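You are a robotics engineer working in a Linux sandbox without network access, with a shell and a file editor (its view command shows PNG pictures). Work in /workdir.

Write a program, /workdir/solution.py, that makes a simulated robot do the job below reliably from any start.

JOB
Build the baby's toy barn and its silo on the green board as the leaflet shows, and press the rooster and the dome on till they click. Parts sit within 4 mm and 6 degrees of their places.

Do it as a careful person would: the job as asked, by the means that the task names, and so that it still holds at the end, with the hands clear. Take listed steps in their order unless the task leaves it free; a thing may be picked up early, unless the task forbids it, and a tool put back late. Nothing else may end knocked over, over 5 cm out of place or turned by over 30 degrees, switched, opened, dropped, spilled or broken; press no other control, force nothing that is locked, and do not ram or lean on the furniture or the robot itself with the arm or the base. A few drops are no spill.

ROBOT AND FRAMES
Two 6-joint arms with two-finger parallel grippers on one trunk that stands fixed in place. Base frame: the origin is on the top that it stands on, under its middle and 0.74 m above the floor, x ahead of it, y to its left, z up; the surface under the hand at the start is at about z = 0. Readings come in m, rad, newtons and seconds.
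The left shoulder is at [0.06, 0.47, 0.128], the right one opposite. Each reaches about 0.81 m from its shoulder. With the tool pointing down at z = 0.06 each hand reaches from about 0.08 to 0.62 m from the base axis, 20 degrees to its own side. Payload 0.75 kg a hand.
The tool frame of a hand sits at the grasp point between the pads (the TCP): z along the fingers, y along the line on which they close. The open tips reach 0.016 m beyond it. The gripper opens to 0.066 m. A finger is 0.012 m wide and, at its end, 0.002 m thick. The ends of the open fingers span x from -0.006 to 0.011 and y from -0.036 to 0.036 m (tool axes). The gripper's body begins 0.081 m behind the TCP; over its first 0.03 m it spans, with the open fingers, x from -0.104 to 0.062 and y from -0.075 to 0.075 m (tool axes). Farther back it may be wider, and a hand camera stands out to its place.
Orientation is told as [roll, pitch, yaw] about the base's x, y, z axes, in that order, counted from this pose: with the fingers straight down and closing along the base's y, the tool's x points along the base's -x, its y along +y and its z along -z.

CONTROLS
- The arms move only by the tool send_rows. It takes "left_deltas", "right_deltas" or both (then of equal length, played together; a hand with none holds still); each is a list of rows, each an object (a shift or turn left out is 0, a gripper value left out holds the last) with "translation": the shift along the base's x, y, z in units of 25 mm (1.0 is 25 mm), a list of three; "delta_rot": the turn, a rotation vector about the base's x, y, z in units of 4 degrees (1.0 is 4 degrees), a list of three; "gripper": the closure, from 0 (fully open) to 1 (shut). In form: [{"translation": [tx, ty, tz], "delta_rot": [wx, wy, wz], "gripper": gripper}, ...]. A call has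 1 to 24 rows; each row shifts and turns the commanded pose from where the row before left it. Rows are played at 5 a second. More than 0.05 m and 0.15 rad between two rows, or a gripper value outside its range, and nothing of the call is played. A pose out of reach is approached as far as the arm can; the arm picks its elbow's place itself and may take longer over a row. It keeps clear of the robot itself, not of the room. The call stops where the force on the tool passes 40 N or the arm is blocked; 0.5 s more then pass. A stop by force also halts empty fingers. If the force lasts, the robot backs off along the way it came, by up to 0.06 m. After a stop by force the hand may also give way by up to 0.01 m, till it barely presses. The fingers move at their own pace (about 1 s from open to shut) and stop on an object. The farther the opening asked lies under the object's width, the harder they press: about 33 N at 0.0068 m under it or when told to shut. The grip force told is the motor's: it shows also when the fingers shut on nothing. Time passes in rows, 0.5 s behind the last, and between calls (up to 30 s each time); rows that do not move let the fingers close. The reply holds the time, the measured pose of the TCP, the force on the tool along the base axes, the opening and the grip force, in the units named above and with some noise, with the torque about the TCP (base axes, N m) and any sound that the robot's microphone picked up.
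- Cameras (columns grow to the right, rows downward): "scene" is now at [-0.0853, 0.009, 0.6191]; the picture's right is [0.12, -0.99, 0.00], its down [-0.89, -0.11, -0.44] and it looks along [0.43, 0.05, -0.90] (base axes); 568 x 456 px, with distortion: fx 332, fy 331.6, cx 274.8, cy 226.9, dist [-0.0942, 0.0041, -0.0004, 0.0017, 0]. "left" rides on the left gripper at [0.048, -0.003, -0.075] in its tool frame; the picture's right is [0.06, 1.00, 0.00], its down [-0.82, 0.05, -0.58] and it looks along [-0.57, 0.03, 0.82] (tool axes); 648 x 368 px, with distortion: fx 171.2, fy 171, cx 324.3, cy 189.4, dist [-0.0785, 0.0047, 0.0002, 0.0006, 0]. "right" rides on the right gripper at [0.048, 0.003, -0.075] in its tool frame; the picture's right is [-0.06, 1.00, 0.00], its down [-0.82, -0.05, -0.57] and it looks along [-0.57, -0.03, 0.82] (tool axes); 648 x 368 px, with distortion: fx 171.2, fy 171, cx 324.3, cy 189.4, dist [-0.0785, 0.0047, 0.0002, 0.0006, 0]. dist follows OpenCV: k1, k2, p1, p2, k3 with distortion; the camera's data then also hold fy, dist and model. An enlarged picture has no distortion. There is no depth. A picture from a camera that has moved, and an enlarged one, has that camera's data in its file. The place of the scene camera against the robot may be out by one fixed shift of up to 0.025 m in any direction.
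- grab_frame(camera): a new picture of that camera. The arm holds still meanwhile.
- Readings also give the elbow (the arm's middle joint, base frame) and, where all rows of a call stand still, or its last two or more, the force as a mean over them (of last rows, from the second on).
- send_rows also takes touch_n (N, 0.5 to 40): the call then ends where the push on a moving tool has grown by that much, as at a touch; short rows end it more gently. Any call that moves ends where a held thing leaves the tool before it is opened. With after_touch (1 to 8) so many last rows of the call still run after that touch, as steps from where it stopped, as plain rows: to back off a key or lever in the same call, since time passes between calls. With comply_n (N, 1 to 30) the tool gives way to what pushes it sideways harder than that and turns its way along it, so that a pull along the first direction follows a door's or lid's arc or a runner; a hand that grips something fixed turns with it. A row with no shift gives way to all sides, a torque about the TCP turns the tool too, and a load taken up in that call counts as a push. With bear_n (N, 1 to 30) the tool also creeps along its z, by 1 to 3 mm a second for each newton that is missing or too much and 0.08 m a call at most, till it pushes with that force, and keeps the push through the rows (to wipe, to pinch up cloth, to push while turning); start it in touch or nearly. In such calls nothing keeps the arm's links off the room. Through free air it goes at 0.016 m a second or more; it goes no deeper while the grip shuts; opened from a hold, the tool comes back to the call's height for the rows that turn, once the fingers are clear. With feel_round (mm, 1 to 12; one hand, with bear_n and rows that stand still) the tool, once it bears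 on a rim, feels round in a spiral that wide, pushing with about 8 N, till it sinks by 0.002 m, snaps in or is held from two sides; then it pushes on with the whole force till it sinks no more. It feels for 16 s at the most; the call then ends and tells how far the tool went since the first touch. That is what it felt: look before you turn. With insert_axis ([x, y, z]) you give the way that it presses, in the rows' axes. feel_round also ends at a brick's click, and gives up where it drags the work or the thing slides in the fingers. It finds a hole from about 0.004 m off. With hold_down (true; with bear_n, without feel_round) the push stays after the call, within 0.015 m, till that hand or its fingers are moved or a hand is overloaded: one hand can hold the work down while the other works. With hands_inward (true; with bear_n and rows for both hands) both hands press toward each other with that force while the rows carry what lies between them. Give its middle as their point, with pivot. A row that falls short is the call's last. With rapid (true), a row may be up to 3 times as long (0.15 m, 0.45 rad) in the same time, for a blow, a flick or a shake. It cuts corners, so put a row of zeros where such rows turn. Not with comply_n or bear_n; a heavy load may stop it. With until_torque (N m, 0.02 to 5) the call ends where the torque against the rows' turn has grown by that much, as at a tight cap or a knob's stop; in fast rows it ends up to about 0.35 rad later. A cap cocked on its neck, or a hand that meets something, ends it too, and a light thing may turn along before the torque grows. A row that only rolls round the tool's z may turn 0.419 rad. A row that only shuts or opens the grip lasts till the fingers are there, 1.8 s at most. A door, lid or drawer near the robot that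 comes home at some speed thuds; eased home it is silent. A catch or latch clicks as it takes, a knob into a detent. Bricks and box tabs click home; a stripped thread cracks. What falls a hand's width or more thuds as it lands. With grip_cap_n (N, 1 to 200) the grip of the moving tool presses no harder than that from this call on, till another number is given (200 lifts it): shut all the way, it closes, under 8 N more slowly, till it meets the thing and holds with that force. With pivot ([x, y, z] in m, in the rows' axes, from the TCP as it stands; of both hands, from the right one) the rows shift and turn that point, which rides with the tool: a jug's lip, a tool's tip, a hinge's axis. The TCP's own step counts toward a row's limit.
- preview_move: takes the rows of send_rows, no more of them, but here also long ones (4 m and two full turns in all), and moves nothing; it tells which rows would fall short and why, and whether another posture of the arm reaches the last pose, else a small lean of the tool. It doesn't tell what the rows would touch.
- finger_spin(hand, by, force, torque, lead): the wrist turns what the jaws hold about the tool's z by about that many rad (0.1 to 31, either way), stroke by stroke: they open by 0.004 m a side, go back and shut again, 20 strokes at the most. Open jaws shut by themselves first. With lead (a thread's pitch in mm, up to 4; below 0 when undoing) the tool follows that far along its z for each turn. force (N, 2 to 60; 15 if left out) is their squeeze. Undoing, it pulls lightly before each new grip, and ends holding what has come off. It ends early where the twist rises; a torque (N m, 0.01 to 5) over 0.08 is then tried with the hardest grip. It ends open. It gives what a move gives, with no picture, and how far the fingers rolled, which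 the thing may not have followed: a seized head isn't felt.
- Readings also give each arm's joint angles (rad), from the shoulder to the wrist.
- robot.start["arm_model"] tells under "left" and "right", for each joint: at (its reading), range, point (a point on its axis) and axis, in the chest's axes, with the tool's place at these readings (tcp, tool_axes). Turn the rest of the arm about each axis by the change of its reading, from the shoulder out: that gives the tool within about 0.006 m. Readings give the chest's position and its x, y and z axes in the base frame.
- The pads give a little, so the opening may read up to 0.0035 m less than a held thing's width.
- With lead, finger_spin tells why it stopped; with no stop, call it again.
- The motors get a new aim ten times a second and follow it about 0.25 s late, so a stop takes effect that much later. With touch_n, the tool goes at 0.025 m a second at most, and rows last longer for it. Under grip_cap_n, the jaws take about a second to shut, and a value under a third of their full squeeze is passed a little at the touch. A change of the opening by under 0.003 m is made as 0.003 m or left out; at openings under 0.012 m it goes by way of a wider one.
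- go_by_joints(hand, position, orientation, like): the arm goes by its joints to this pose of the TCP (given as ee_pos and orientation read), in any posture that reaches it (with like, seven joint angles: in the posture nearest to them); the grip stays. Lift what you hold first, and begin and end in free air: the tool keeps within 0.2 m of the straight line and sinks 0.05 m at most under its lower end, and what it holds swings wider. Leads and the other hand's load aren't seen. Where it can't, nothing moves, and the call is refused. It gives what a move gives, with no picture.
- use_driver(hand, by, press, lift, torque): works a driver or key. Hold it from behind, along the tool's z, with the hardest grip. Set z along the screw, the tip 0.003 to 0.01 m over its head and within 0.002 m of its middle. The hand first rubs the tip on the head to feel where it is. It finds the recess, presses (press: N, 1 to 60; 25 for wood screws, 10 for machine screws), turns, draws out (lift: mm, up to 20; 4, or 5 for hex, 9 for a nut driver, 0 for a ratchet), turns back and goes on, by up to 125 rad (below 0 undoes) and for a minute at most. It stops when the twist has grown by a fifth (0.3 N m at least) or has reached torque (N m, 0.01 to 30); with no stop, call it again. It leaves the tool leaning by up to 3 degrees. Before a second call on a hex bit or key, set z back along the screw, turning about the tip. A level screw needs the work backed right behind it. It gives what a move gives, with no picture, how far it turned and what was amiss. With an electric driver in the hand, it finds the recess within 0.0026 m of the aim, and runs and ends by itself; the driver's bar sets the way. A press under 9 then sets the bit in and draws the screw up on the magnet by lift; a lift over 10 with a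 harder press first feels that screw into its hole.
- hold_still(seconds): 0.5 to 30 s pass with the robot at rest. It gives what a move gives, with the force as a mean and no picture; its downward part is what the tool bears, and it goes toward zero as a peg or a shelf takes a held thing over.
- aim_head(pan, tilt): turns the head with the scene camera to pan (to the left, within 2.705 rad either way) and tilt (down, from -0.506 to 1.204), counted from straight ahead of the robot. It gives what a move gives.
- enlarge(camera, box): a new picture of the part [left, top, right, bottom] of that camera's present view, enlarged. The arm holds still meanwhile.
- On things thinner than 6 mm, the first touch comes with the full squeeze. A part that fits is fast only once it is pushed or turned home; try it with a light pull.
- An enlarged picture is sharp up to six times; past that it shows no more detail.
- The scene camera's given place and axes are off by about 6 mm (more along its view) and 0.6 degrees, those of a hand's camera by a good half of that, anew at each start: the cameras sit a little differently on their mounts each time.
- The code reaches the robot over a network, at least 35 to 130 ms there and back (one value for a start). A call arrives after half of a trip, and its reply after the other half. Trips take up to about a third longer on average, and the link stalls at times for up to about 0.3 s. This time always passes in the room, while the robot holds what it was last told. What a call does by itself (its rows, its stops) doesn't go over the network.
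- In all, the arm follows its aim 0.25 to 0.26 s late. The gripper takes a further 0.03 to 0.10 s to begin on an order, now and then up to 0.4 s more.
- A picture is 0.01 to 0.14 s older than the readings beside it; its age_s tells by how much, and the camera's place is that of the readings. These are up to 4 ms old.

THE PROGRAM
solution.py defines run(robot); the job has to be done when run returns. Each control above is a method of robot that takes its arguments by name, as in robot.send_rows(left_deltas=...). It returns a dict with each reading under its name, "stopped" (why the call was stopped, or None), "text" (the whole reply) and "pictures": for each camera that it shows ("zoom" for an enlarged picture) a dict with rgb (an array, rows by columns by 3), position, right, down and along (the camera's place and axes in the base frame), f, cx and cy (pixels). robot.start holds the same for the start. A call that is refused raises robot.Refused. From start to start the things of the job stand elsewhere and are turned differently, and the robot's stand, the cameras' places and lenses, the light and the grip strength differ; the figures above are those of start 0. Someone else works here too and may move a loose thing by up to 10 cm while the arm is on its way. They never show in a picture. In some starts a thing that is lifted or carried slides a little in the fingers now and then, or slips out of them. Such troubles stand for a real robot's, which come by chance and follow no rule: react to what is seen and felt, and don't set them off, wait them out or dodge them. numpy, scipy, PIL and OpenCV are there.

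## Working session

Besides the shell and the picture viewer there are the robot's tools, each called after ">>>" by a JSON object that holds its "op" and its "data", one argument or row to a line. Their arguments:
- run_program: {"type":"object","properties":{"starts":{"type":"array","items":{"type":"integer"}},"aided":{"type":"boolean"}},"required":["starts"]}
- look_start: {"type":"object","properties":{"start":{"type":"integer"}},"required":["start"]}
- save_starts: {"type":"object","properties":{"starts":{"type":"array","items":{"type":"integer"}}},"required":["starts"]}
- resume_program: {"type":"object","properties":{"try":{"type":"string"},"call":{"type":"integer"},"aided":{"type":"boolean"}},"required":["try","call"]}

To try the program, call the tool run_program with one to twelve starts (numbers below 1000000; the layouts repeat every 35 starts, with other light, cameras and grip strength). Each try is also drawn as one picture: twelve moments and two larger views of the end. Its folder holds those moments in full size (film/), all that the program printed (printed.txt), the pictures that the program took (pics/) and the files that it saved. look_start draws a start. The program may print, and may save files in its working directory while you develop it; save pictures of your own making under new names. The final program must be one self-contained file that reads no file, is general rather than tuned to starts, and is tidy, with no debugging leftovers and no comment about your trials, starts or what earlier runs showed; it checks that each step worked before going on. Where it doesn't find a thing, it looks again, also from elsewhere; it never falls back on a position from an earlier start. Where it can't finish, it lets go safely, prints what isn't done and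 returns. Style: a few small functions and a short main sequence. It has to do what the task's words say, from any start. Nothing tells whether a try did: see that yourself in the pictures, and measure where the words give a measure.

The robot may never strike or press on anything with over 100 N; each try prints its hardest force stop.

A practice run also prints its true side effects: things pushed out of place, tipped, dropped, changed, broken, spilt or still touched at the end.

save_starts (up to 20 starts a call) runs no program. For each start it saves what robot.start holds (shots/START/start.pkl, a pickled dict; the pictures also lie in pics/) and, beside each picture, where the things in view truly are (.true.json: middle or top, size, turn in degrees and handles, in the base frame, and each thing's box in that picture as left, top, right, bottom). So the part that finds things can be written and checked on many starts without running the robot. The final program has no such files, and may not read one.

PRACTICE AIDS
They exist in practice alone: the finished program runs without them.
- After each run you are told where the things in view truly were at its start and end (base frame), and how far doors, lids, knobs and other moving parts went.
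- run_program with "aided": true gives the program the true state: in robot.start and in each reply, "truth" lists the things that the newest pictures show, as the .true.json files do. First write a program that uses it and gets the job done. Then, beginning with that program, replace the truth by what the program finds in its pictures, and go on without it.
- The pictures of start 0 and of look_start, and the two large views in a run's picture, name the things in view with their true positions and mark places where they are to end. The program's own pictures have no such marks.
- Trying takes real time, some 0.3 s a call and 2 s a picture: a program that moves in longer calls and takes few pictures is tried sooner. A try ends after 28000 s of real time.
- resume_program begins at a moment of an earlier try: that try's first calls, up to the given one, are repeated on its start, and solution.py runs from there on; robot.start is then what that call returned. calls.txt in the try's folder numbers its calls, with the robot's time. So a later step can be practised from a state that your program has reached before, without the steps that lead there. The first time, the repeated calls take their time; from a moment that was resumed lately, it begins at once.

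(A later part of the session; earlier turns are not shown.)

>>> {"op": "run_program", "data": {
  "starts": [61,65,54,55,57,58,62,63,67,68,70,73],
  "aided": true
}}

```text
start 61: the program ran to its end; ended at 1115 s after 844 calls; force stops 0; side effects: none; picture: runs/026_start61/film.png
truly, at the start (base frame, m): barn board middle [0.335, -0.098, 0.065], turned -117.0 degrees; window wall middle [0.386, 0.155, 0.05], turned -93.0 degrees; end wall middle [0.336, 0.157, 0.05], turned -93.0 degrees; end wall middle [0.286, 0.159, 0.05], turned -93.0 degrees; door wall middle [0.236, 0.162, 0.05], turned -93.0 degrees; corner post middle [0.18, 0.399, 0.055], turned -121.0 degrees; corner post middle [0.227, 0.37, 0.055], turned -121.0 degrees; corner post middle [0.275, 0.341, 0.055], turned -121.0 degrees; corner post middle [0.323, 0.312, 0.055], turned -121.0 degrees; barn roof middle [0.459, -0.429, 0.049], turned 160.0 degrees; silo drum middle [0.257, -0.421, 0.024], turned 176.0 degrees; silo drum middle [0.1, -0.252, 0.024], turned 157.0 degrees; rooster vane middle [0.14, -0.598, 0.006], turned 18.0 degrees; silo dome middle [0.398, -0.582, 0.017], turned -92.0 degrees; slotted stand middle [0.311, 0.158, 0.011], turned -93.0 degrees; barn leaflet middle [0.637, -0.017, 0.133], turned -99.0 degrees
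truly, at the end (base frame, m): barn board middle [0.333, -0.097, 0.065], turned -118.0 degrees; window wall middle [0.394, -0.083, 0.064], turned -118.0 degrees; end wall middle [0.385, 0.0, 0.064], turned -28.0 degrees; end wall middle [0.32, -0.124, 0.064], turned 153.0 degrees; door wall middle [0.309, -0.04, 0.064], turned -117.0 degrees; corner post middle [0.362, -0.146, 0.058], turned 152.0 degrees; corner post middle [0.277, -0.102, 0.058], turned -28.0 degrees; corner post middle [0.342, 0.022, 0.058], turned 62.0 degrees; corner post middle [0.427, -0.022, 0.058], turned 62.0 degrees; barn roof middle [0.352, -0.062, 0.149], turned 62.0 degrees; silo drum middle [0.287, -0.187, 0.094], turned -3.0 degrees; silo drum middle [0.287, -0.186, 0.046], turned 59.0 degrees; rooster vane middle [0.353, -0.06, 0.214], turned -117.0 degrees; silo dome middle [0.287, -0.186, 0.135], turned -148.0 degrees; post holder middle [0.248, 0.357, 0.01], turned -121.0 degrees
Mishap: the roof is not where it was
Done: the barn and its silo stand, and the rooster and the dome have clicked.

start 65: the program ran to its end; ended at 1037 s after 800 calls; force stops 0; side effects: none; picture: runs/026_start65/film.png
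truly, at the start (base frame, m): barn board middle [0.362, 0.015, 0.065], turned 82.0 degrees; window wall middle [0.358, 0.27, 0.05], turned -92.0 degrees; end wall middle [0.308, 0.272, 0.05], turned -92.0 degrees; end wall middle [0.258, 0.274, 0.05], turned -92.0 degrees; door wall middle [0.208, 0.275, 0.05], turned -92.0 degrees; corner post middle [0.272, 0.478, 0.055], turned -116.0 degrees; corner post middle [0.322, 0.454, 0.055], turned -116.0 degrees; corner post middle [0.372, 0.43, 0.055], turned -116.0 degrees; corner post middle [0.423, 0.405, 0.055], turned -116.0 degrees; barn roof middle [0.528, -0.305, 0.049], turned 1.0 degrees; silo drum middle [0.091, -0.149, 0.024], turned -94.0 degrees; silo drum middle [0.285, -0.515, 0.024], turned 172.0 degrees; rooster vane middle [0.2, -0.245, 0.006], turned 80.0 degrees; silo dome middle [0.14, -0.36, 0.017], turned 15.0 degrees; slotted stand middle [0.283, 0.273, 0.011], turned -92.0 degrees; barn leaflet middle [0.632, 0.013, 0.133], turned -97.0 degrees
truly, at the end (base frame, m): barn board middle [0.362, 0.015, 0.065], turned 82.0 degrees; window wall middle [0.309, -0.017, 0.064], turned -98.0 degrees; end wall middle [0.346, -0.093, 0.064], turned -9.0 degrees; end wall middle [0.366, 0.045, 0.064], turned 172.0 degrees; door wall middle [0.405, -0.031, 0.064], turned 82.0 degrees; corner post middle [0.299, -0.086, 0.058], turned 172.0 degrees; corner post middle [0.394, -0.101, 0.058], turned 172.0 degrees; corner post middle [0.415, 0.038, 0.058], turned -98.0 degrees; corner post middle [0.319, 0.052, 0.058], turned -10.0 degrees; barn roof middle [0.357, -0.024, 0.149], turned 82.0 degrees; silo drum middle [0.377, 0.114, 0.046], turned -92.0 degrees; silo drum middle [0.378, 0.114,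 0.094], turned 49.0 degrees; rooster vane middle [0.356, -0.026, 0.214], turned 82.0 degrees; silo dome middle [0.377, 0.114, 0.135], turned -174.0 degrees; post holder middle [0.347, 0.442, 0.01], turned -116.0 degrees; slotted stand middle [0.283, 0.273, 0.011], turned -92.0 degrees
Mishap: the dome is not home yet
Done: the barn and its silo stand, and the rooster and the dome have clicked.

start 54: the program ran to its end; ended at 957 s after 743 calls; force stops 0; side effects: none; picture: runs/026_start54/film.png
truly, at the start (base frame, m): barn board middle [0.24, 0.164, 0.065], turned -165.0 degrees; window wall middle [0.454, 0.381, 0.05], turned -89.0 degrees; end wall middle [0.404, 0.38, 0.05], turned -89.0 degrees; end wall middle [0.354, 0.379, 0.05], turned -89.0 degrees; door wall middle [0.304, 0.378, 0.05], turned -89.0 degrees; corner post middle [0.299, 0.532, 0.055], turned -80.0 degrees; corner post middle [0.354, 0.542, 0.055], turned -80.0 degrees; corner post middle [0.409, 0.552, 0.055], turned -80.0 degrees; corner post middle [0.464, 0.562, 0.055], turned -80.0 degrees; barn roof middle [0.413, -0.111, 0.049], turned -13.0 degrees; silo drum middle [0.23, -0.109, 0.024], turned -6.0 degrees; silo drum middle [0.392, -0.422, 0.024], turned 49.0 degrees; rooster vane middle [0.081, -0.273, 0.006], turned -8.0 degrees; silo dome middle [0.564, -0.133, 0.017], turned -175.0 degrees; slotted stand middle [0.379, 0.379, 0.011], turned -89.0 degrees; post holder middle [0.381, 0.547, 0.01], turned -80.0 degrees
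truly, at the end (base frame, m): barn board middle [0.24, 0.164, 0.065], turned -165.0 degrees; window wall middle [0.291, 0.128, 0.064], turned -165.0 degrees; end wall middle [0.346, 0.192, 0.064], turned 104.0 degrees; end wall middle [0.21, 0.156, 0.064], turned -75.0 degrees; door wall middle [0.267, 0.221, 0.064], turned -165.0 degrees; corner post middle [0.198, 0.203, 0.058], turned 15.0 degrees; corner post middle [0.223, 0.11, 0.058], turned 105.0 degrees; corner post middle [0.334, 0.239, 0.058], turned 15.0 degrees; corner post middle [0.359, 0.146, 0.058], turned 15.0 degrees; barn roof middle [0.28, 0.174, 0.149], turned 15.0 degrees; silo drum middle [0.143, 0.138, 0.046], turned 8.0 degrees; silo drum middle [0.143, 0.139, 0.094], turned 40.0 degrees; rooster vane middle [0.282, 0.175, 0.214], turned -165.0 degrees; silo dome middle [0.143, 0.138, 0.135], turned -94.0 degrees; post holder middle [0.376, 0.546, 0.01], turned -80.0 degrees; slotted stand middle [0.376, 0.38, 0.011], turned -89.0 degrees
Done: the barn and its silo stand, and the rooster and the dome have clicked.

start 55: the program ran to its end; ended at 967 s after 726 calls; force stops 0; side effects: none; picture: runs/026_start55/film.png
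truly, at the start (base frame, m): barn board middle [0.223, 0.0, 0.065], turned -13.0 degrees; window wall middle [0.401, 0.254, 0.05], turned -91.0 degrees; end wall middle [0.351, 0.254, 0.05], turned -91.0 degrees; end wall middle [0.301, 0.255, 0.05], turned -91.0 degrees; door wall middle [0.251, 0.255, 0.05], turned -91.0 degrees; corner post middle [0.264, 0.445, 0.055], turned -95.0 degrees; corner post middle [0.32, 0.44, 0.055], turned -95.0 degrees; corner post middle [0.375, 0.435, 0.055], turned -95.0 degrees; corner post middle [0.431, 0.43, 0.055], turned -95.0 degrees; barn roof middle [0.386, -0.236, 0.049], turned -93.0 degrees; silo drum middle [0.232, -0.213, 0.024], turned 106.0 degrees; silo drum middle [0.172, -0.324, 0.024], turned -135.0 degrees; rooster vane middle [0.313, -0.517, 0.006], turned 118.0 degrees; silo dome middle [0.3, -0.374, 0.017], turned 179.0 degrees; slotted stand middle [0.326, 0.254, 0.011], turned -91.0 degrees; barn leaflet middle [0.602, -0.021, 0.133], turned -86.0 degrees
truly, at the end (base frame, m): barn board middle [0.223, 0.0, 0.065], turned -13.0 degrees; window wall middle [0.195, 0.056, 0.064], turned -13.0 degrees; end wall middle [0.116, 0.024, 0.064], turned 77.0 degrees; end wall middle [0.253, -0.008, 0.064], turned 77.0 degrees; door wall middle [0.174, -0.039, 0.064], turned -13.0 degrees; corner post middle [0.242, -0.054, 0.058], turned -13.0 degrees; corner post middle [0.264, 0.04, 0.058], turned -103.0 degrees; corner post middle [0.105, -0.023, 0.058], turned -103.0 degrees; corner post middle [0.127, 0.072, 0.058], turned 167.0 degrees; barn roof middle [0.185, 0.008, 0.149], turned 167.0 degrees; silo drum middle [0.321, -0.022, 0.046], turned -126.0 degrees; silo drum middle [0.321, -0.022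, 0.094], turned 58.0 degrees; rooster vane middle [0.182, 0.009, 0.214], turned -13.0 degrees; silo dome middle [0.321, -0.023, 0.135], turned -128.0 degrees; post holder middle [0.34, 0.439, 0.01], turned -96.0 degrees; slotted stand middle [0.321, 0.256, 0.011], turned -91.0 degrees
Mishap: the right arm was stopped: stopped in row 8 (right hand): the held thing left the tool; the commanded pose is now the measured one
Done: the barn and its silo stand, and the rooster and the dome have clicked.

start 57: the program ran to its end; ended at 1028 s after 814 calls; force stops 0; side effects: none; picture: runs/026_start57/film.png
truly, at the start (base frame, m): barn board middle [0.244, -0.118, 0.065], turned -160.0 degrees; window wall middle [0.328, 0.108, 0.05], turned -122.0 degrees; end wall middle [0.286, 0.134, 0.05], turned -122.0 degrees; end wall middle [0.243, 0.161, 0.05], turned -122.0 degrees; door wall middle [0.201, 0.187, 0.05], turned -122.0 degrees; corner post middle [0.286, 0.353, 0.055], turned -88.0 degrees; corner post middle [0.342, 0.354, 0.055], turned -88.0 degrees; corner post middle [0.398, 0.356, 0.055], turned -88.0 degrees; corner post middle [0.454, 0.357, 0.055], turned -88.0 degrees; barn roof middle [0.463, -0.391, 0.049], turned -45.0 degrees; silo drum middle [0.392, -0.547, 0.024], turned 102.0 degrees; silo drum middle [0.265, -0.441, 0.024], turned 176.0 degrees; rooster vane middle [0.308, -0.309, 0.006], turned 157.0 degrees; silo dome middle [0.204, -0.56, 0.017], turned -91.0 degrees; slotted stand middle [0.264, 0.148, 0.011], turned -122.0 degrees; barn leaflet middle [0.573, 0.002, 0.133], turned -89.0 degrees
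truly, at the end (base frame, m): barn board middle [0.244, -0.118, 0.065], turned -160.0 degrees; window wall middle [0.299, -0.15, 0.064], turned -160.0 degrees; end wall middle [0.348, -0.081, 0.064], turned -70.0 degrees; end wall middle [0.216, -0.129, 0.064], turned -69.0 degrees; door wall middle [0.265, -0.06, 0.064], turned -160.0 degrees; corner post middle [0.364, -0.126, 0.058], turned -70.0 degrees; corner post middle [0.331, -0.035, 0.058], turned -160.0 degrees; corner post middle [0.233, -0.174, 0.058], turned 109.0 degrees; corner post middle [0.2, -0.084, 0.058], turned -70.0 degrees; barn roof middle [0.282, -0.104, 0.149], turned 20.0 degrees; silo drum middle [0.15, -0.153, 0.094], turned -72.0 degrees; silo drum middle [0.15, -0.152, 0.046], turned 54.0 degrees; rooster vane middle [0.284, -0.103, 0.214], turned -160.0 degrees; silo dome middle [0.15, -0.153, 0.135], turned 56.0 degrees; post holder middle [0.368, 0.355, 0.01], turned -88.0 degrees
Mishap: the dome is not home yet
Done: the barn and its silo stand, and the rooster and the dome have clicked.

start 58: the program ran to its end; ended at 918 s after 705 calls; force stops 0; side effects: none; picture: runs/026_start58/film.png
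truly, at the start (base frame, m): barn board middle [0.231, 0.005, 0.065], turned -104.0 degrees; window wall middle [0.362, 0.275, 0.05], turned -86.0 degrees; end wall middle [0.312, 0.271, 0.05], turned -86.0 degrees; end wall middle [0.262, 0.267, 0.05], turned -86.0 degrees; door wall middle [0.212, 0.264, 0.05], turned -86.0 degrees; corner post middle [0.306, 0.433, 0.055], turned -85.0 degrees; corner post middle [0.362, 0.438, 0.055], turned -85.0 degrees; corner post middle [0.418, 0.442, 0.055], turned -85.0 degrees; corner post middle [0.474, 0.447, 0.055], turned -85.0 degrees; barn roof middle [0.38, -0.273, 0.049], turned -90.0 degrees; silo drum middle [0.256, -0.272, 0.024], turned 170.0 degrees; silo drum middle [0.459, -0.105, 0.024], turned -17.0 degrees; rooster vane middle [0.241, -0.421, 0.006], turned 144.0 degrees; silo dome middle [0.565, -0.303, 0.017], turned 38.0 degrees; slotted stand middle [0.287, 0.269, 0.011], turned -86.0 degrees; barn leaflet middle [0.646, 0.025, 0.133], turned -86.0 degrees
truly, at the end (base frame, m): barn board middle [0.174, -0.005, 0.065], turned -104.0 degrees; window wall middle [0.231, 0.023, 0.064], turned 76.0 degrees; end wall middle [0.202, 0.101, 0.064], turned -14.0 degrees; end wall middle [0.167, -0.034, 0.064], turned -14.0 degrees; door wall middle [0.137, 0.045, 0.064], turned 76.0 degrees; corner post middle [0.12, -0.022, 0.058], turned 76.0 degrees; corner post middle [0.213, -0.046, 0.058], turned -14.0 degrees; corner post middle [0.155, 0.113, 0.058], turned -14.0 degrees; corner post middle [0.248, 0.09, 0.058], turned -14.0 degrees; barn roof middle [0.184, 0.034, 0.149], turned -105.0 degrees; silo drum middle [0.149, -0.101, 0.094], turned -139.0 degrees; silo drum middle [0.15, -0.101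, 0.046], turned 96.0 degrees; rooster vane middle [0.185, 0.036, 0.214], turned -104.0 degrees; silo dome middle [0.149, -0.102, 0.135], turned 172.0 degrees; post holder middle [0.386, 0.44, 0.01], turned -85.0 degrees; slotted stand middle [0.284, 0.27, 0.011], turned -86.0 degrees
Mishap: the board is not where it was
Done: the barn and its silo stand, and the rooster and the dome have clicked.

start 62: the program ran to its end; ended at 852 s after 670 calls; force stops 0; side effects: none; picture: runs/026_start62/film.png
truly, at the start (base frame, m): barn board middle [0.234, 0.115, 0.065], turned -75.0 degrees; window wall middle [0.444, 0.379, 0.05], turned -91.0 degrees; end wall middle [0.394, 0.38, 0.05], turned -91.0 degrees; end wall middle [0.344, 0.38, 0.05], turned -91.0 degrees; door wall middle [0.294, 0.381, 0.05], turned -91.0 degrees; corner post middle [0.335, 0.51, 0.055], turned -87.0 degrees; corner post middle [0.391, 0.514, 0.055], turned -87.0 degrees; corner post middle [0.447, 0.517, 0.055], turned -87.0 degrees; corner post middle [0.503, 0.52, 0.055], turned -87.0 degrees; barn roof middle [0.37, -0.188, 0.049], turned -83.0 degrees; silo drum middle [0.454, 0.037, 0.024], turned -137.0 degrees; silo drum middle [0.06, -0.304, 0.024], turned 59.0 degrees; rooster vane middle [0.221, -0.363, 0.006], turned 76.0 degrees; silo dome middle [0.408, -0.36, 0.017], turned -81.0 degrees; slotted stand middle [0.369, 0.38, 0.011], turned -91.0 degrees; barn leaflet middle [0.648, 0.083, 0.133], turned -91.0 degrees
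truly, at the end (base frame, m): barn board middle [0.234, 0.115, 0.065], turned -75.0 degrees; window wall middle [0.27, 0.165, 0.064], turned 105.0 degrees; end wall middle [0.205, 0.221, 0.064], turned 15.0 degrees; end wall middle [0.243, 0.086, 0.064], turned 15.0 degrees; door wall middle [0.178, 0.14, 0.064], turned -75.0 degrees; corner post middle [0.196, 0.073, 0.058], turned -75.0 degrees; corner post middle [0.159, 0.208, 0.058], turned -75.0 degrees; barn roof middle [0.223, 0.153, 0.149], turned -75.0 degrees; silo drum middle [0.26, 0.019, 0.046], turned -91.0 degrees; silo drum middle [0.26, 0.019, 0.094], turned -101.0 degrees; rooster vane middle [0.223, 0.155, 0.214], turned -74.0 degrees; silo dome middle [0.26, 0.018, 0.135], turned -77.0 degrees; slotted stand middle [0.366, 0.38, 0.011], turned -91.0 degrees; post holder middle [0.415, 0.515, 0.01], turned -87.0 degrees
Done: the barn and its silo stand, and the rooster and the dome have clicked.

start 63: the program ran to its end; ended at 960 s after 769 calls; force stops 0; side effects: none; picture: runs/026_start63/film.png
truly, at the start (base frame, m): barn board middle [0.296, -0.035, 0.065], turned -89.0 degrees; window wall middle [0.295, 0.246, 0.05], turned -85.0 degrees; end wall middle [0.245, 0.241, 0.05], turned -85.0 degrees; end wall middle [0.195, 0.237, 0.05], turned -85.0 degrees; door wall middle [0.145, 0.233, 0.05], turned -85.0 degrees; corner post middle [0.263, 0.475, 0.055], turned -107.0 degrees; corner post middle [0.317, 0.459, 0.055], turned -107.0 degrees; corner post middle [0.37, 0.443, 0.055], turned -107.0 degrees; corner post middle [0.424, 0.427, 0.055], turned -107.0 degrees; barn roof middle [0.536, -0.274, 0.049], turned -97.0 degrees; silo drum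 middle [0.196, -0.257, 0.024], turned 152.0 degrees; silo drum middle [0.406, -0.399, 0.024], turned 22.0 degrees; rooster vane middle [0.106, -0.056, 0.006], turned 65.0 degrees; silo dome middle [0.064, -0.288, 0.017], turned 112.0 degrees; slotted stand middle [0.22, 0.239, 0.011], turned -85.0 degrees; barn leaflet middle [0.575, 0.129, 0.133], turned -82.0 degrees
truly, at the end (base frame, m): barn board middle [0.296, -0.035, 0.065], turned -89.0 degrees; window wall middle [0.344, 0.007, 0.064], turned 91.0 degrees; end wall middle [0.294, 0.075, 0.064], turned 1.0 degrees; end wall middle [0.297, -0.065, 0.064], turned 2.0 degrees; door wall middle [0.248, 0.004, 0.064], turned -89.0 degrees; corner post middle [0.249, -0.066, 0.058], turned -89.0 degrees; corner post middle [0.345, -0.063, 0.058], turned 1.0 degrees; corner post middle [0.246, 0.074, 0.058], turned -88.0 degrees; barn roof middle [0.295, 0.005, 0.149], turned -89.0 degrees; silo drum middle [0.298, -0.135, 0.046], turned 163.0 degrees; silo drum middle [0.298, -0.135, 0.094], turned 73.0 degrees; rooster vane middle [0.295, 0.008, 0.214], turned -90.0 degrees; silo dome middle [0.298, -0.135, 0.135], turned 4.0 degrees; post holder middle [0.343, 0.451, 0.01], turned -107.0 degrees; slotted stand middle [0.219, 0.239, 0.011], turned -85.0 degrees
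Done: the barn and its silo stand, and the rooster and the dome have clicked.

start 67: the program ran to its end; ended at 987 s after 731 calls; force stops 0; side effects: none; picture: runs/026_start67/film.png
truly, at the start (base frame, m): barn board middle [0.187, 0.169, 0.065], turned -170.0 degrees; window wall middle [0.381, 0.388, 0.05], turned -89.0 degrees; end wall middle [0.331, 0.387, 0.05], turned -89.0 degrees; end wall middle [0.281, 0.386, 0.05], turned -89.0 degrees; door wall middle [0.231, 0.385, 0.05], turned -89.0 degrees; corner post middle [0.225, 0.551, 0.055], turned -87.0 degrees; corner post middle [0.281, 0.554, 0.055], turned -87.0 degrees; corner post middle [0.337, 0.556, 0.055], turned -87.0 degrees; corner post middle [0.393, 0.559, 0.055], turned -87.0 degrees; barn roof middle [0.377, -0.173, 0.049], turned -87.0 degrees; silo drum middle [0.405, 0.153, 0.024], turned 80.0 degrees; silo drum middle [0.251, -0.247, 0.024], turned -149.0 degrees; rooster vane middle [0.523, -0.227, 0.006], turned 95.0 degrees; silo dome middle [0.223, -0.081, 0.017], turned -85.0 degrees; slotted stand middle [0.306, 0.387, 0.011], turned -89.0 degrees; post holder middle [0.309, 0.555, 0.01], turned -87.0 degrees
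truly, at the end (base frame, m): barn board middle [0.187, 0.169, 0.065], turned -170.0 degrees; window wall middle [0.236, 0.129, 0.064], turned -169.0 degrees; end wall middle [0.295, 0.189, 0.064], turned -80.0 degrees; end wall middle [0.158, 0.163, 0.064], turned -79.0 degrees; door wall middle [0.218, 0.223, 0.064], turned -169.0 degrees; corner post middle [0.149, 0.211, 0.058], turned 10.0 degrees; corner post middle [0.167, 0.116, 0.058], turned 100.0 degrees; corner post middle [0.287, 0.237, 0.058], turned 11.0 degrees; corner post middle [0.304, 0.142, 0.058], turned 10.0 degrees; barn roof middle [0.226, 0.176, 0.149], turned 11.0 degrees; silo drum middle [0.089, 0.151, 0.046], turned -134.0 degrees; silo drum middle [0.088, 0.151, 0.094], turned 64.0 degrees; rooster vane middle [0.229, 0.177, 0.214], turned -169.0 degrees; silo dome middle [0.088, 0.151, 0.135], turned -33.0 degrees; post holder middle [0.307, 0.555, 0.01], turned -87.0 degrees; slotted stand middle [0.304, 0.387, 0.011], turned -89.0 degrees
Done: the barn and its silo stand, and the rooster and the dome have clicked.

start 68: the program ran to its end; ended at 954 s after 730 calls; force stops 0; side effects: none; picture: runs/026_start68/film.png
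truly, at the start (base frame, m): barn board middle [0.275, -0.053, 0.065], turned 24.0 degrees; window wall middle [0.395, 0.174, 0.05], turned -90.0 degrees; end wall middle [0.345, 0.174, 0.05], turned -90.0 degrees; end wall middle [0.295, 0.173, 0.05], turned -90.0 degrees; door wall middle [0.245, 0.173, 0.05], turned -90.0 degrees; corner post middle [0.212, 0.363, 0.055], turned -91.0 degrees; corner post middle [0.268, 0.363, 0.055], turned -91.0 degrees; corner post middle [0.324, 0.362, 0.055], turned -91.0 degrees; corner post middle [0.38, 0.361, 0.055], turned -91.0 degrees; barn roof middle [0.399, -0.301, 0.049], turned -90.0 degrees; silo drum middle [0.271, -0.466, 0.024], turned -17.0 degrees; silo drum middle [0.274, -0.353, 0.024], turned -64.0 degrees; rooster vane middle [0.286, -0.247, 0.006], turned 104.0 degrees; silo dome middle [0.441, -0.498, 0.017], turned -73.0 degrees; slotted stand middle [0.32, 0.173, 0.011], turned -90.0 degrees; post holder middle [0.296, 0.362, 0.01], turned -91.0 degrees
truly, at the end (base frame, m): barn board middle [0.274, -0.053, 0.065], turned 23.0 degrees; window wall middle [0.219, -0.025, 0.064], turned -156.0 degrees; end wall middle [0.17, -0.099, 0.064], turned -67.0 degrees; end wall middle [0.305, -0.039, 0.064], turned -66.0 degrees; door wall middle [0.257, -0.111, 0.07], turned -157.0 degrees; corner post middle [0.324, -0.083, 0.058], turned -67.0 degrees; corner post middle [0.285, 0.004, 0.058], turned 113.0 degrees; corner post middle [0.189, -0.143, 0.058], turned 24.0 degrees; corner post middle [0.151, -0.055, 0.058], turned -67.0 degrees; barn roof middle [0.399, -0.301, 0.049], turned -90.0 degrees; silo drum middle [0.271, -0.466, 0.024], turned -17.0 degrees; silo drum middle [0.274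, -0.353, 0.024], turned -64.0 degrees; rooster vane middle [0.286, -0.247, 0.006], turned 104.0 degrees; silo dome middle [0.441, -0.498, 0.017], turned -73.0 degrees; post holder middle [0.289, 0.363, 0.01], turned -91.0 degrees; slotted stand middle [0.317, 0.174, 0.011], turned -90.0 degrees
Mishap: the door wall is not home yet
Mishap: neither arm can get at the post
Mishap: neither arm can get at the post
Mishap: neither arm can get at the post
Mishap: neither arm can get at the post
Mishap: neither arm can get at the post
Mishap: neither arm can get at the post
Mishap: neither arm can get at the post
Mishap: neither arm can get at the post
Stopped: too many mishaps
Not done: post, post, post, end wall, end wall, door wall, roof, rooster, drum, drum, dome

start 70: the program ran to its end; ended at 939 s after 761 calls; force stops 0; side effects: none; picture: runs/026_start70/film.png
truly, at the start (base frame, m): barn board middle [0.22, 0.095, 0.065], turned 10.0 degrees; window wall middle [0.383, 0.365, 0.05], turned -58.0 degrees; end wall middle [0.341, 0.339, 0.05], turned -58.0 degrees; end wall middle [0.298, 0.312, 0.05], turned -58.0 degrees; door wall middle [0.256, 0.286, 0.05], turned -58.0 degrees; corner post middle [0.257, 0.564, 0.055], turned -114.0 degrees; corner post middle [0.308, 0.541, 0.055], turned -114.0 degrees; corner post middle [0.36, 0.518, 0.055], turned -114.0 degrees; corner post middle [0.411, 0.495, 0.055], turned -114.0 degrees; barn roof middle [0.406, -0.14, 0.049], turned -81.0 degrees; silo drum middle [0.218, -0.153, 0.024], turned 71.0 degrees; silo drum middle [0.196, -0.387, 0.024], turned -135.0 degrees; rooster vane middle [0.276, -0.419, 0.006], turned -176.0 degrees; silo dome middle [0.442, -0.333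, 0.017], turned -119.0 degrees; slotted stand middle [0.319, 0.325, 0.011], turned -58.0 degrees; barn leaflet middle [0.616, 0.102, 0.133], turned -95.0 degrees
truly, at the end (base frame, m): barn board middle [0.22, 0.095, 0.065], turned 10.0 degrees; window wall middle [0.173, 0.135, 0.064], turned 10.0 degrees; end wall middle [0.111, 0.077, 0.064], turned 100.0 degrees; end wall middle [0.25, 0.1, 0.064], turned 100.0 degrees; door wall middle [0.189, 0.041, 0.064], turned -170.0 degrees; corner post middle [0.103, 0.124, 0.058], turned 10.0 degrees; corner post middle [0.12, 0.029, 0.058], turned 100.0 degrees; corner post middle [0.242, 0.147, 0.058], turned 100.0 degrees; corner post middle [0.258, 0.053, 0.058], turned 10.0 degrees; barn roof middle [0.18, 0.088, 0.149], turned 10.0 degrees; silo drum middle [0.319, 0.112, 0.046], turned -16.0 degrees; silo drum middle [0.319, 0.112, 0.094], turned 27.0 degrees; rooster vane middle [0.178, 0.088, 0.214], turned 10.0 degrees; silo dome middle [0.318, 0.112, 0.135], turned -88.0 degrees; post holder middle [0.332, 0.53, 0.01], turned -114.0 degrees; slotted stand middle [0.319, 0.325, 0.011], turned -58.0 degrees
Done: the barn and its silo stand, and the rooster and the dome have clicked.

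start 73: the program ran to its end; ended at 971 s after 775 calls; force stops 0; side effects: none; picture: runs/026_start73/film.png
truly, at the start (base frame, m): barn board middle [0.28, 0.119, 0.065], turned -37.0 degrees; window wall middle [0.463, 0.384, 0.05], turned -89.0 degrees; end wall middle [0.413, 0.383, 0.05], turned -89.0 degrees; end wall middle [0.363, 0.383, 0.05], turned -89.0 degrees; door wall middle [0.313, 0.382, 0.05], turned -89.0 degrees; corner post middle [0.217, 0.551, 0.055], turned -84.0 degrees; corner post middle [0.272, 0.557, 0.055], turned -84.0 degrees; corner post middle [0.328, 0.562, 0.055], turned -84.0 degrees; corner post middle [0.384, 0.568, 0.055], turned -84.0 degrees; barn roof middle [0.342, -0.163, 0.049], turned -162.0 degrees; silo drum middle [0.162, -0.254, 0.024], turned -175.0 degrees; silo drum middle [0.549, -0.244, 0.024], turned -9.0 degrees; rooster vane middle [0.143, -0.086, 0.006], turned -177.0 degrees; silo dome middle [0.301, -0.384, 0.017], turned -14.0 degrees; slotted stand middle [0.388, 0.383, 0.011], turned -89.0 degrees; post holder middle [0.3, 0.559, 0.01], turned -84.0 degrees
truly, at the end (base frame, m): barn board middle [0.28, 0.119, 0.065], turned -37.0 degrees; window wall middle [0.276, 0.182, 0.064], turned 144.0 degrees; end wall middle [0.192, 0.185, 0.064], turned 53.0 degrees; end wall middle [0.305, 0.101, 0.064], turned 54.0 degrees; door wall middle [0.219, 0.103, 0.064], turned -37.0 degrees; corner post middle [0.275, 0.062, 0.058], turned -37.0 degrees; corner post middle [0.333, 0.14, 0.058], turned -36.0 degrees; corner post middle [0.163, 0.146, 0.058], turned -38.0 degrees; corner post middle [0.22, 0.223, 0.058], turned -36.0 degrees; barn roof middle [0.247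, 0.144, 0.149], turned 143.0 degrees; silo drum middle [0.36, 0.06, 0.094], turned 123.0 degrees; silo drum middle [0.36, 0.06, 0.046], turned 113.0 degrees; rooster vane middle [0.245, 0.145, 0.214], turned -36.0 degrees; silo dome middle [0.36, 0.059, 0.135], turned -10.0 degrees; post holder middle [0.296, 0.559, 0.01], turned -84.0 degrees; slotted stand middle [0.387, 0.383, 0.011], turned -89.0 degrees
Mishap: the right arm was stopped: stopped in row 8 (right hand): the held thing left the tool; the commanded pose is now the measured one
Mishap: the right arm was stopped: stopped in row 4 (right hand): the held thing left the tool; the commanded pose is now the measured one
Done: the barn and its silo stand, and the rooster and the dome have clicked.
```

```bash
cd /workdir; sed -n '/STEP 8 door/,$p' runs/026_start68/log.txt | cut -c1-330 | head -70
```

```text
==== STEP 8 door wall call 432 t528
LEG door wall right cost 2.6 spot False axis [-0.6  0.  -0.8] [-0.3  0.  73.9]
L094 c436 t538 r hand[0. -0.5 4.5 0.5 -0. -0.3] stand[0.1 0.1 -0.1 0.  0. -0. ]0.92/270,0.93/618 door [0.  0.3 -0.1 0.2 0. -0.1]0.96/133,0.59/188
L095 c439 t540 r hand[-0.2 -0.3 0.1 0. -0.1 -0.1] stand[0. -0.1 0.1 -0. -0. -0. ]0.92/196,0.94/577 door [0. -0.2 0.1 -0.1 0.  0.1]1.00/89,0.70/127
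     settle 0 z-0.4
L096 c444 t547 r hand[0.5 0.  0.6 -0. -0.1 0. ] door [-0.1 -0.2 0.3 0.3 -0.  0.1]0.95/99,0.68/111
L097 c449 t556 r hand[-0.4 -0.9 -1.3 0.1 0.1 0. ] obs[-0.2 -0.5 0.7 -0.2 -0. -0.1] board[-0.2 -0.1 0.1 0. -0. -0. ]0.88/420,0.82/112,0.96/181 door [0.1 -0.3 -0.6 0.3 0.  0. ]0.94/93,0.50/141,0.81/136
   miss 2 [ 0.7 -0.5 31.3  0.5 -7.3 -0.3]
     settle 7 z-3.1 z-2.7 z-2.5 y3.8 z-2.2 y3.3 y2.1 z-1.5
L098 c460 t568 r hand[0.3 0.9 0.8 0.1 0. -0.2] obs[-0.7 0.5 -3.4 0.4 0.2 0.1] board[-0.  0.1 0.1 0.  0. -0. ]0.94/263,0.80/71,0.98/133 door [-0. -0.2 -0.1 0.2 0. -0. ]0.92/79,0.47/139,0.83/163 post[-0. -0.2 -0.  0.1 0. -0.5]0.88/199,0.00/0,0.54/145 post[0.1 -0.1 -0. -0.1 0.2 -0. ]0.82/125,0.96/50,0.66/119
   at [-1.7 -1.1  2.   0.3  0.4  0.3] F [ 0.2  0.9 -1.6]
   miss 2 [-1.2 -0.9 -1.6  0.7  0.   0.4]
     settle 2 y-4.1 y-1.5 y-0.9
L099 c465 t572 r hand[0.3 0.  0.1 0. -0.1 0.1] obs[-0.1 -0.1 -0.6 0.1 0.  0. ] board[-0. -0.1 0. -0.  0. -0. ]0.92/267,0.86/73,0.99/135 door [0. -0. -0. 0. -0. 0.]0.94/80,0.50/139,0.84/162 post[0. -0.1 -0. -0.1 -0. -0.2]0.91/198,0.00/0,0.57/145 post[0.1 0. -0.  0.1 -0. -0.1]0.85/133,0.78/77,0.64/123
   at [-1.3 -0.2  2.6  0.2  0.2  0. ] F [ 1.   0.4 -1. ]
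   miss 2 [-0.8 -0.  -0.9  0.7 -0.1  0.1]
L100 c469 t576 r hand[-0. -0.2 -0.2 0.  0.1 -0.1] obs[-0. -0. -0.4 0.1 0.  0. ] board[0. 0. -0. 0. -0. 0.]0.93/260,0.82/61,0.98/133 door [0.1 -0.  0.1 0.  0. -0. ]0.94/80,0.54/139,0.80/169 post[0. -0.1 -0.  0.  0. -0.2]0.91/194,0.00/0,0.55/144 post[0.1 -0.1 -0. -0.1 -0.  0.1]0.78/102,0.77/77,0.64/126
   sunk [-0.1 -0.1 -2.5  1.  -0.5  0.7] F [-0.7 -3.8  0.9]
   miss 1 [-2.6  0.5  6.8  1.5 -0.8 -0.1]
     settle 1 y-5.4 y-0.8
L101 c474 t580 r hand[-0.3 0.1 0.3 0. -0.  0.1] obs[-0.2 -0.3 -0.4 0.1 0.1 0.1] board[-0.1 0.  0.  0.  0.  0. ]0.91/268,0.64/53,0.99/148 door [-0.1 -0.3 0.3 0.1 -0. -0.1]0.96/69,0.50/139,0.85/175 post[-0.  0.  0.  0.1 -2.7 0.1]0.95/196,0.00/0,0.50/131 post[0. -0. -0. -0. 0. -0.]0.80/133,0.95/44,0.58/127
   at [-1.  -0.3  5.5 -0.3  0.5 -0.2] F [-0.9  0.3 -2.9]
   miss 1 [-0.4 -0.2  1.1  0.1  0.1 -0.2]
L102 c478 t584 r hand[-0.1 -0. -0.3 -0.  0.1 -0. ] obs[0.1 -0. -0.2 0.1 0.  0. ] board[0.1 0.1 0.1 -0.  0. -0. ]0.93/263,0.74/35,0.98/143 door [0.1 -0.5 0.3 0.2 0. -0.2]0.95/63,0.50/140,0.85/177 post[0.2 0.  0.  0. -1.  0.1]0.96/189,0.00/0,0.49/122 post[0.1 -0. -0. -0. -0.1 -0. ]0.75/92,0.83/71,0.54/123
   sunk [ 0.8  0.4 -7.3  1.1 -0.6 -0.2] F [-0.1 -1.4  0.4]
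   lower [ 0.5 -0.6 68.6 -0.1  0.3  0.1] F [-1.5 -5.3 -2. ]
L103 c483 t591 r hand[-0.1 0.3 -0.1 0.  0. -0.1] obs[0. -0.1 -0.4 0.1 0.  0. ] board[-0.1 0.2 -0. -0.  0.  0. ]0.93/212,0.89/19,0.99/85 door [-0.1 0.  0.2 0.1 -0.  0.1]0.92/65,0.53/143,0.71/178 post[0.1 -0.2 0. -0.1 -0.2 0.1]0.96/196,0.00/0,0.42/107 post[0.  0.1 -0. -0.8 -0. -0.8]0.61/57,1.00/24,0.69/118
   lower [-0.7 -0.6 46.3 -0.4  0.2 -0.2] F [ 0.6 -0.3  2.9]
L104 c487 t597 r hand[0.  0.1 0.5 -0.1 0.1 -0.1] obs[0.1 -0.3 -0.5 0.  0. -0.1] board[0.3 0.  0.2 -0.1 0.1 -0.1]0.95/141,1.00/37,1.00/30 door [-0.3 -0.2 0.1 0.4 -0.5 0. ]0.95/38,0.47/156,0.81/156 post[-0.1 -0.1 -0. -0.1 -0.8 0.1]0.95/195,0.80/15,0.41/85 post[0.1 0. -0. -0.  1.1 -0.2]0.84/56,1.00/16,0.73/120
   lower [-1.7 -0.5 23.9 -0.2  0.8 -0.3] F [1.3 0.9 4.1]
L105 c491 t604 r hand[-0. -0. -0. 0. -0. 0.] obs[0.2 -0.1 -0.3 -0.  0. -0.1] board[-0.1 -0.1 0.1 -0. -0.1 -0. ]0.92/139,1.00/32,1.00/24 door [0.4 -0.6 -0.7 0.8 0.7 -0.1]0.97/40,0.68/115,0.83/136 post[0.  0.1 -0. -0.1 -0.6 0.3]0.90/177,0.50/14,0.12/33 post[0.4 0. 0. 0. 3.5 0.2]0.76/68,0.78/9,0.50/124
   lower [-2.5 -1.1  8.7  0.1  0.2 -0.4] F [-3.8 -4.6 14.1]
     settle 6 x-3.7 x-3.9 x-3.8 x-3.6 x-3.7 x-3.6 x-3.4
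L106 c501 t613 r hand[0.2 0.  0. -0.  0.1 0. ] obs[0.3 0.1 -0.4 0.  0.1 -0.1] board[-0.1 -0.1 -0.1 -0. -0. -0. ]0.94/157,1.00/31,1.00/23 door [0.3 -0.6 -0.8 0.8 0.6 0.1]0.91/44,0.66/108,0.86/135 post[0.  0.  0. -0.1 -0.4 0.2]0.91/171,0.11/9,0.11/27 post[0.1 -0.  0.  0.1 0.5 0.3]0.80/70,0.25/8,0.51/124
   lower [-2.6 -1.2  7.1  0.5  0.3 -0.4] F [ 0.5 -1.1 17.9]
     settle 6 x-3.7 x-3.6 x-3.6 x-3.5 x-3.3 x-3.2 x-2.3
L107 c511 t623 r hand[-0.1 -0.1 -0.3 0.  0.  0. ] obs[0.2 0.1 -0.3 -0.  0. -0. ] board[-0.2 -0.2 -0.1 -0. -0. -0. ]0.94/163,1.00/31,1.00/22 door [-0.1 -0.4 -0.4 0.7 0.2 0.2]0.96/45,0.69/100,0.90/136 post[0.  0.  0. -0. -0.2 0.1]0.88/172,0.53/15,0.12/26 post[-0.  0.  0.  0.1 0.4 -0. ]0.81/75,0.44/9,0.59/92
   lower [-2.7 -1.2  6.2 -0.   0.6 -0.4] F [ 3.7  1.1 19.9]
     settle 6 x-3.9 x-3.8 x-3.6 x-3.2 x-3.0 x-2.5 x-2.4
L108 c521 t632 r hand[0.1 0.2 0.3 -0.  0.1 -0.2] obs[0.3 0.1 -0.3 -0.  0.1 -0.1] board[-0.3 -0.3 -0.1 -0.  0. -0.1]0.93/166,1.00/30,1.00/22 door [-0.7 -0.4 0.6 0.7 -0.9 0.1]0.94/47,0.50/129,0.94/126 post[-0. -0. -0. -0. -0.1 0. ]0.89/169,0.47/17,0.12/24 post[0.1 -0.  0.  0.1 0.4 0. ]0.76/75,0.83/24,0.70/92
   lower [-3.1 -1.6  5.1  0.1  1.4 -0.3] F [ 4.1  0.1 19.2]
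L109 c526 t638 r hand[-0.3 -0.5 1. -0. -0.1 0.3] obs[0.3 -0.3 -0.4 0. -0.  0. ] board[-0.2 0.1 0.1 0.  0. -0. ]0.94/204,0.98/57,1.00/54 door [0.3 -1.1 2. -0.3 -0.1 0.1]0.92/112,0.50/139,0.93/167
PLACED door wall [-3.4 -0.5  4.5  0.4  1.6 -0.2]
Mishap: the door wall is not home yet
==== RECOVER call 526 t638
S110 c542 post True [156.6 -51.8   7.1] yaw -67.2 up 1.00 pics 1 None
S111 c543 end wall True [172.3 -95.   21.9] yaw -67.9 up 1.00 pics 1 None
S112 c544 end wall True [302.3 -41.9  23.7] yaw -67.6 up 1.00 pics 1 None
==== STEP 1 post call 546 t663
LEG post left cost inf spot False axis [1.  0.  0.1] [-4.2  0.  84.1]
Mishap: neither arm can get at the post
==== RECOVER call 546 t663
S113 c558 post True [156.7 -51.9   6.9] yaw -67.2 up 1.00 pics 1 None
L114 c563 t683 l hand[1.  0.6 7. -0.7 -0.4 -0.1] board[-0. -0. -0.1 0.  0.  0. ]0.83/318,0.93/365
L115 c566 t688 l hand[-1.4 1.  1.4 -0.1 -0.5 0.2] board[0. -0. -0. 0. 0. -0.]0.87/422,0.90/367
L116 c569 t693 l hand[-1.1 0.5 -0.7 0. -0.3 0.2] board[-0.1 0.1 -0.1 -0.1 0.1 0. ]0.87/137,0.84/228
L117 c573 t703 l hand[0.8 1.5 -0.6 -0.8 0.2 -0.2] board[-0.1 -0.1 -0.1 0. -0. -0. ]0.76/235,0.96/248
L118 c578 t716 r hand[1.3 -0.3 -1.  0.3 -0.1 0. ] board[0.1 0.  0.2 0. -0.1 0. ]0.83/410,0.90/244
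L119 c581 t719 r hand[-1.8 -0.4 -0.5 0.2 -0.6 -0.2] board[0. 0. 0. 0. -0. 0.]0.85/422,0.85/234
L120 c584 t724 r hand[4.8 0.9 0.1 -0.6 0.8 0.8] board[0.  0. -0.  0.1 -0. -0. ]0.85/422,0.74/278
L121 c587 t730 r hand[4.1 0.8 -1.2 -0.2 1.2 0.3] board[0.  0.  0.1 0. -0.  0. ]0.88/422,0.82/224
==== STEP 1 post call 588 t735
LEG post left cost inf spot False axis [1.  0.  0.1] [-4.2  0.  84.1]
Mishap: neither arm can get at the post
==== RECOVER call 588 t735
S122 c600 post True [156.5 -51.8   7.9] yaw -67.2 up 1.00 pics 1 None
==== STEP 1 post call 602 t751
LEG post left cost inf spot False axis [1.  0.  0.1] [-4.2  0.  84.1]
Mishap: neither arm can get at the post
==== RECOVER call 602 t751
```

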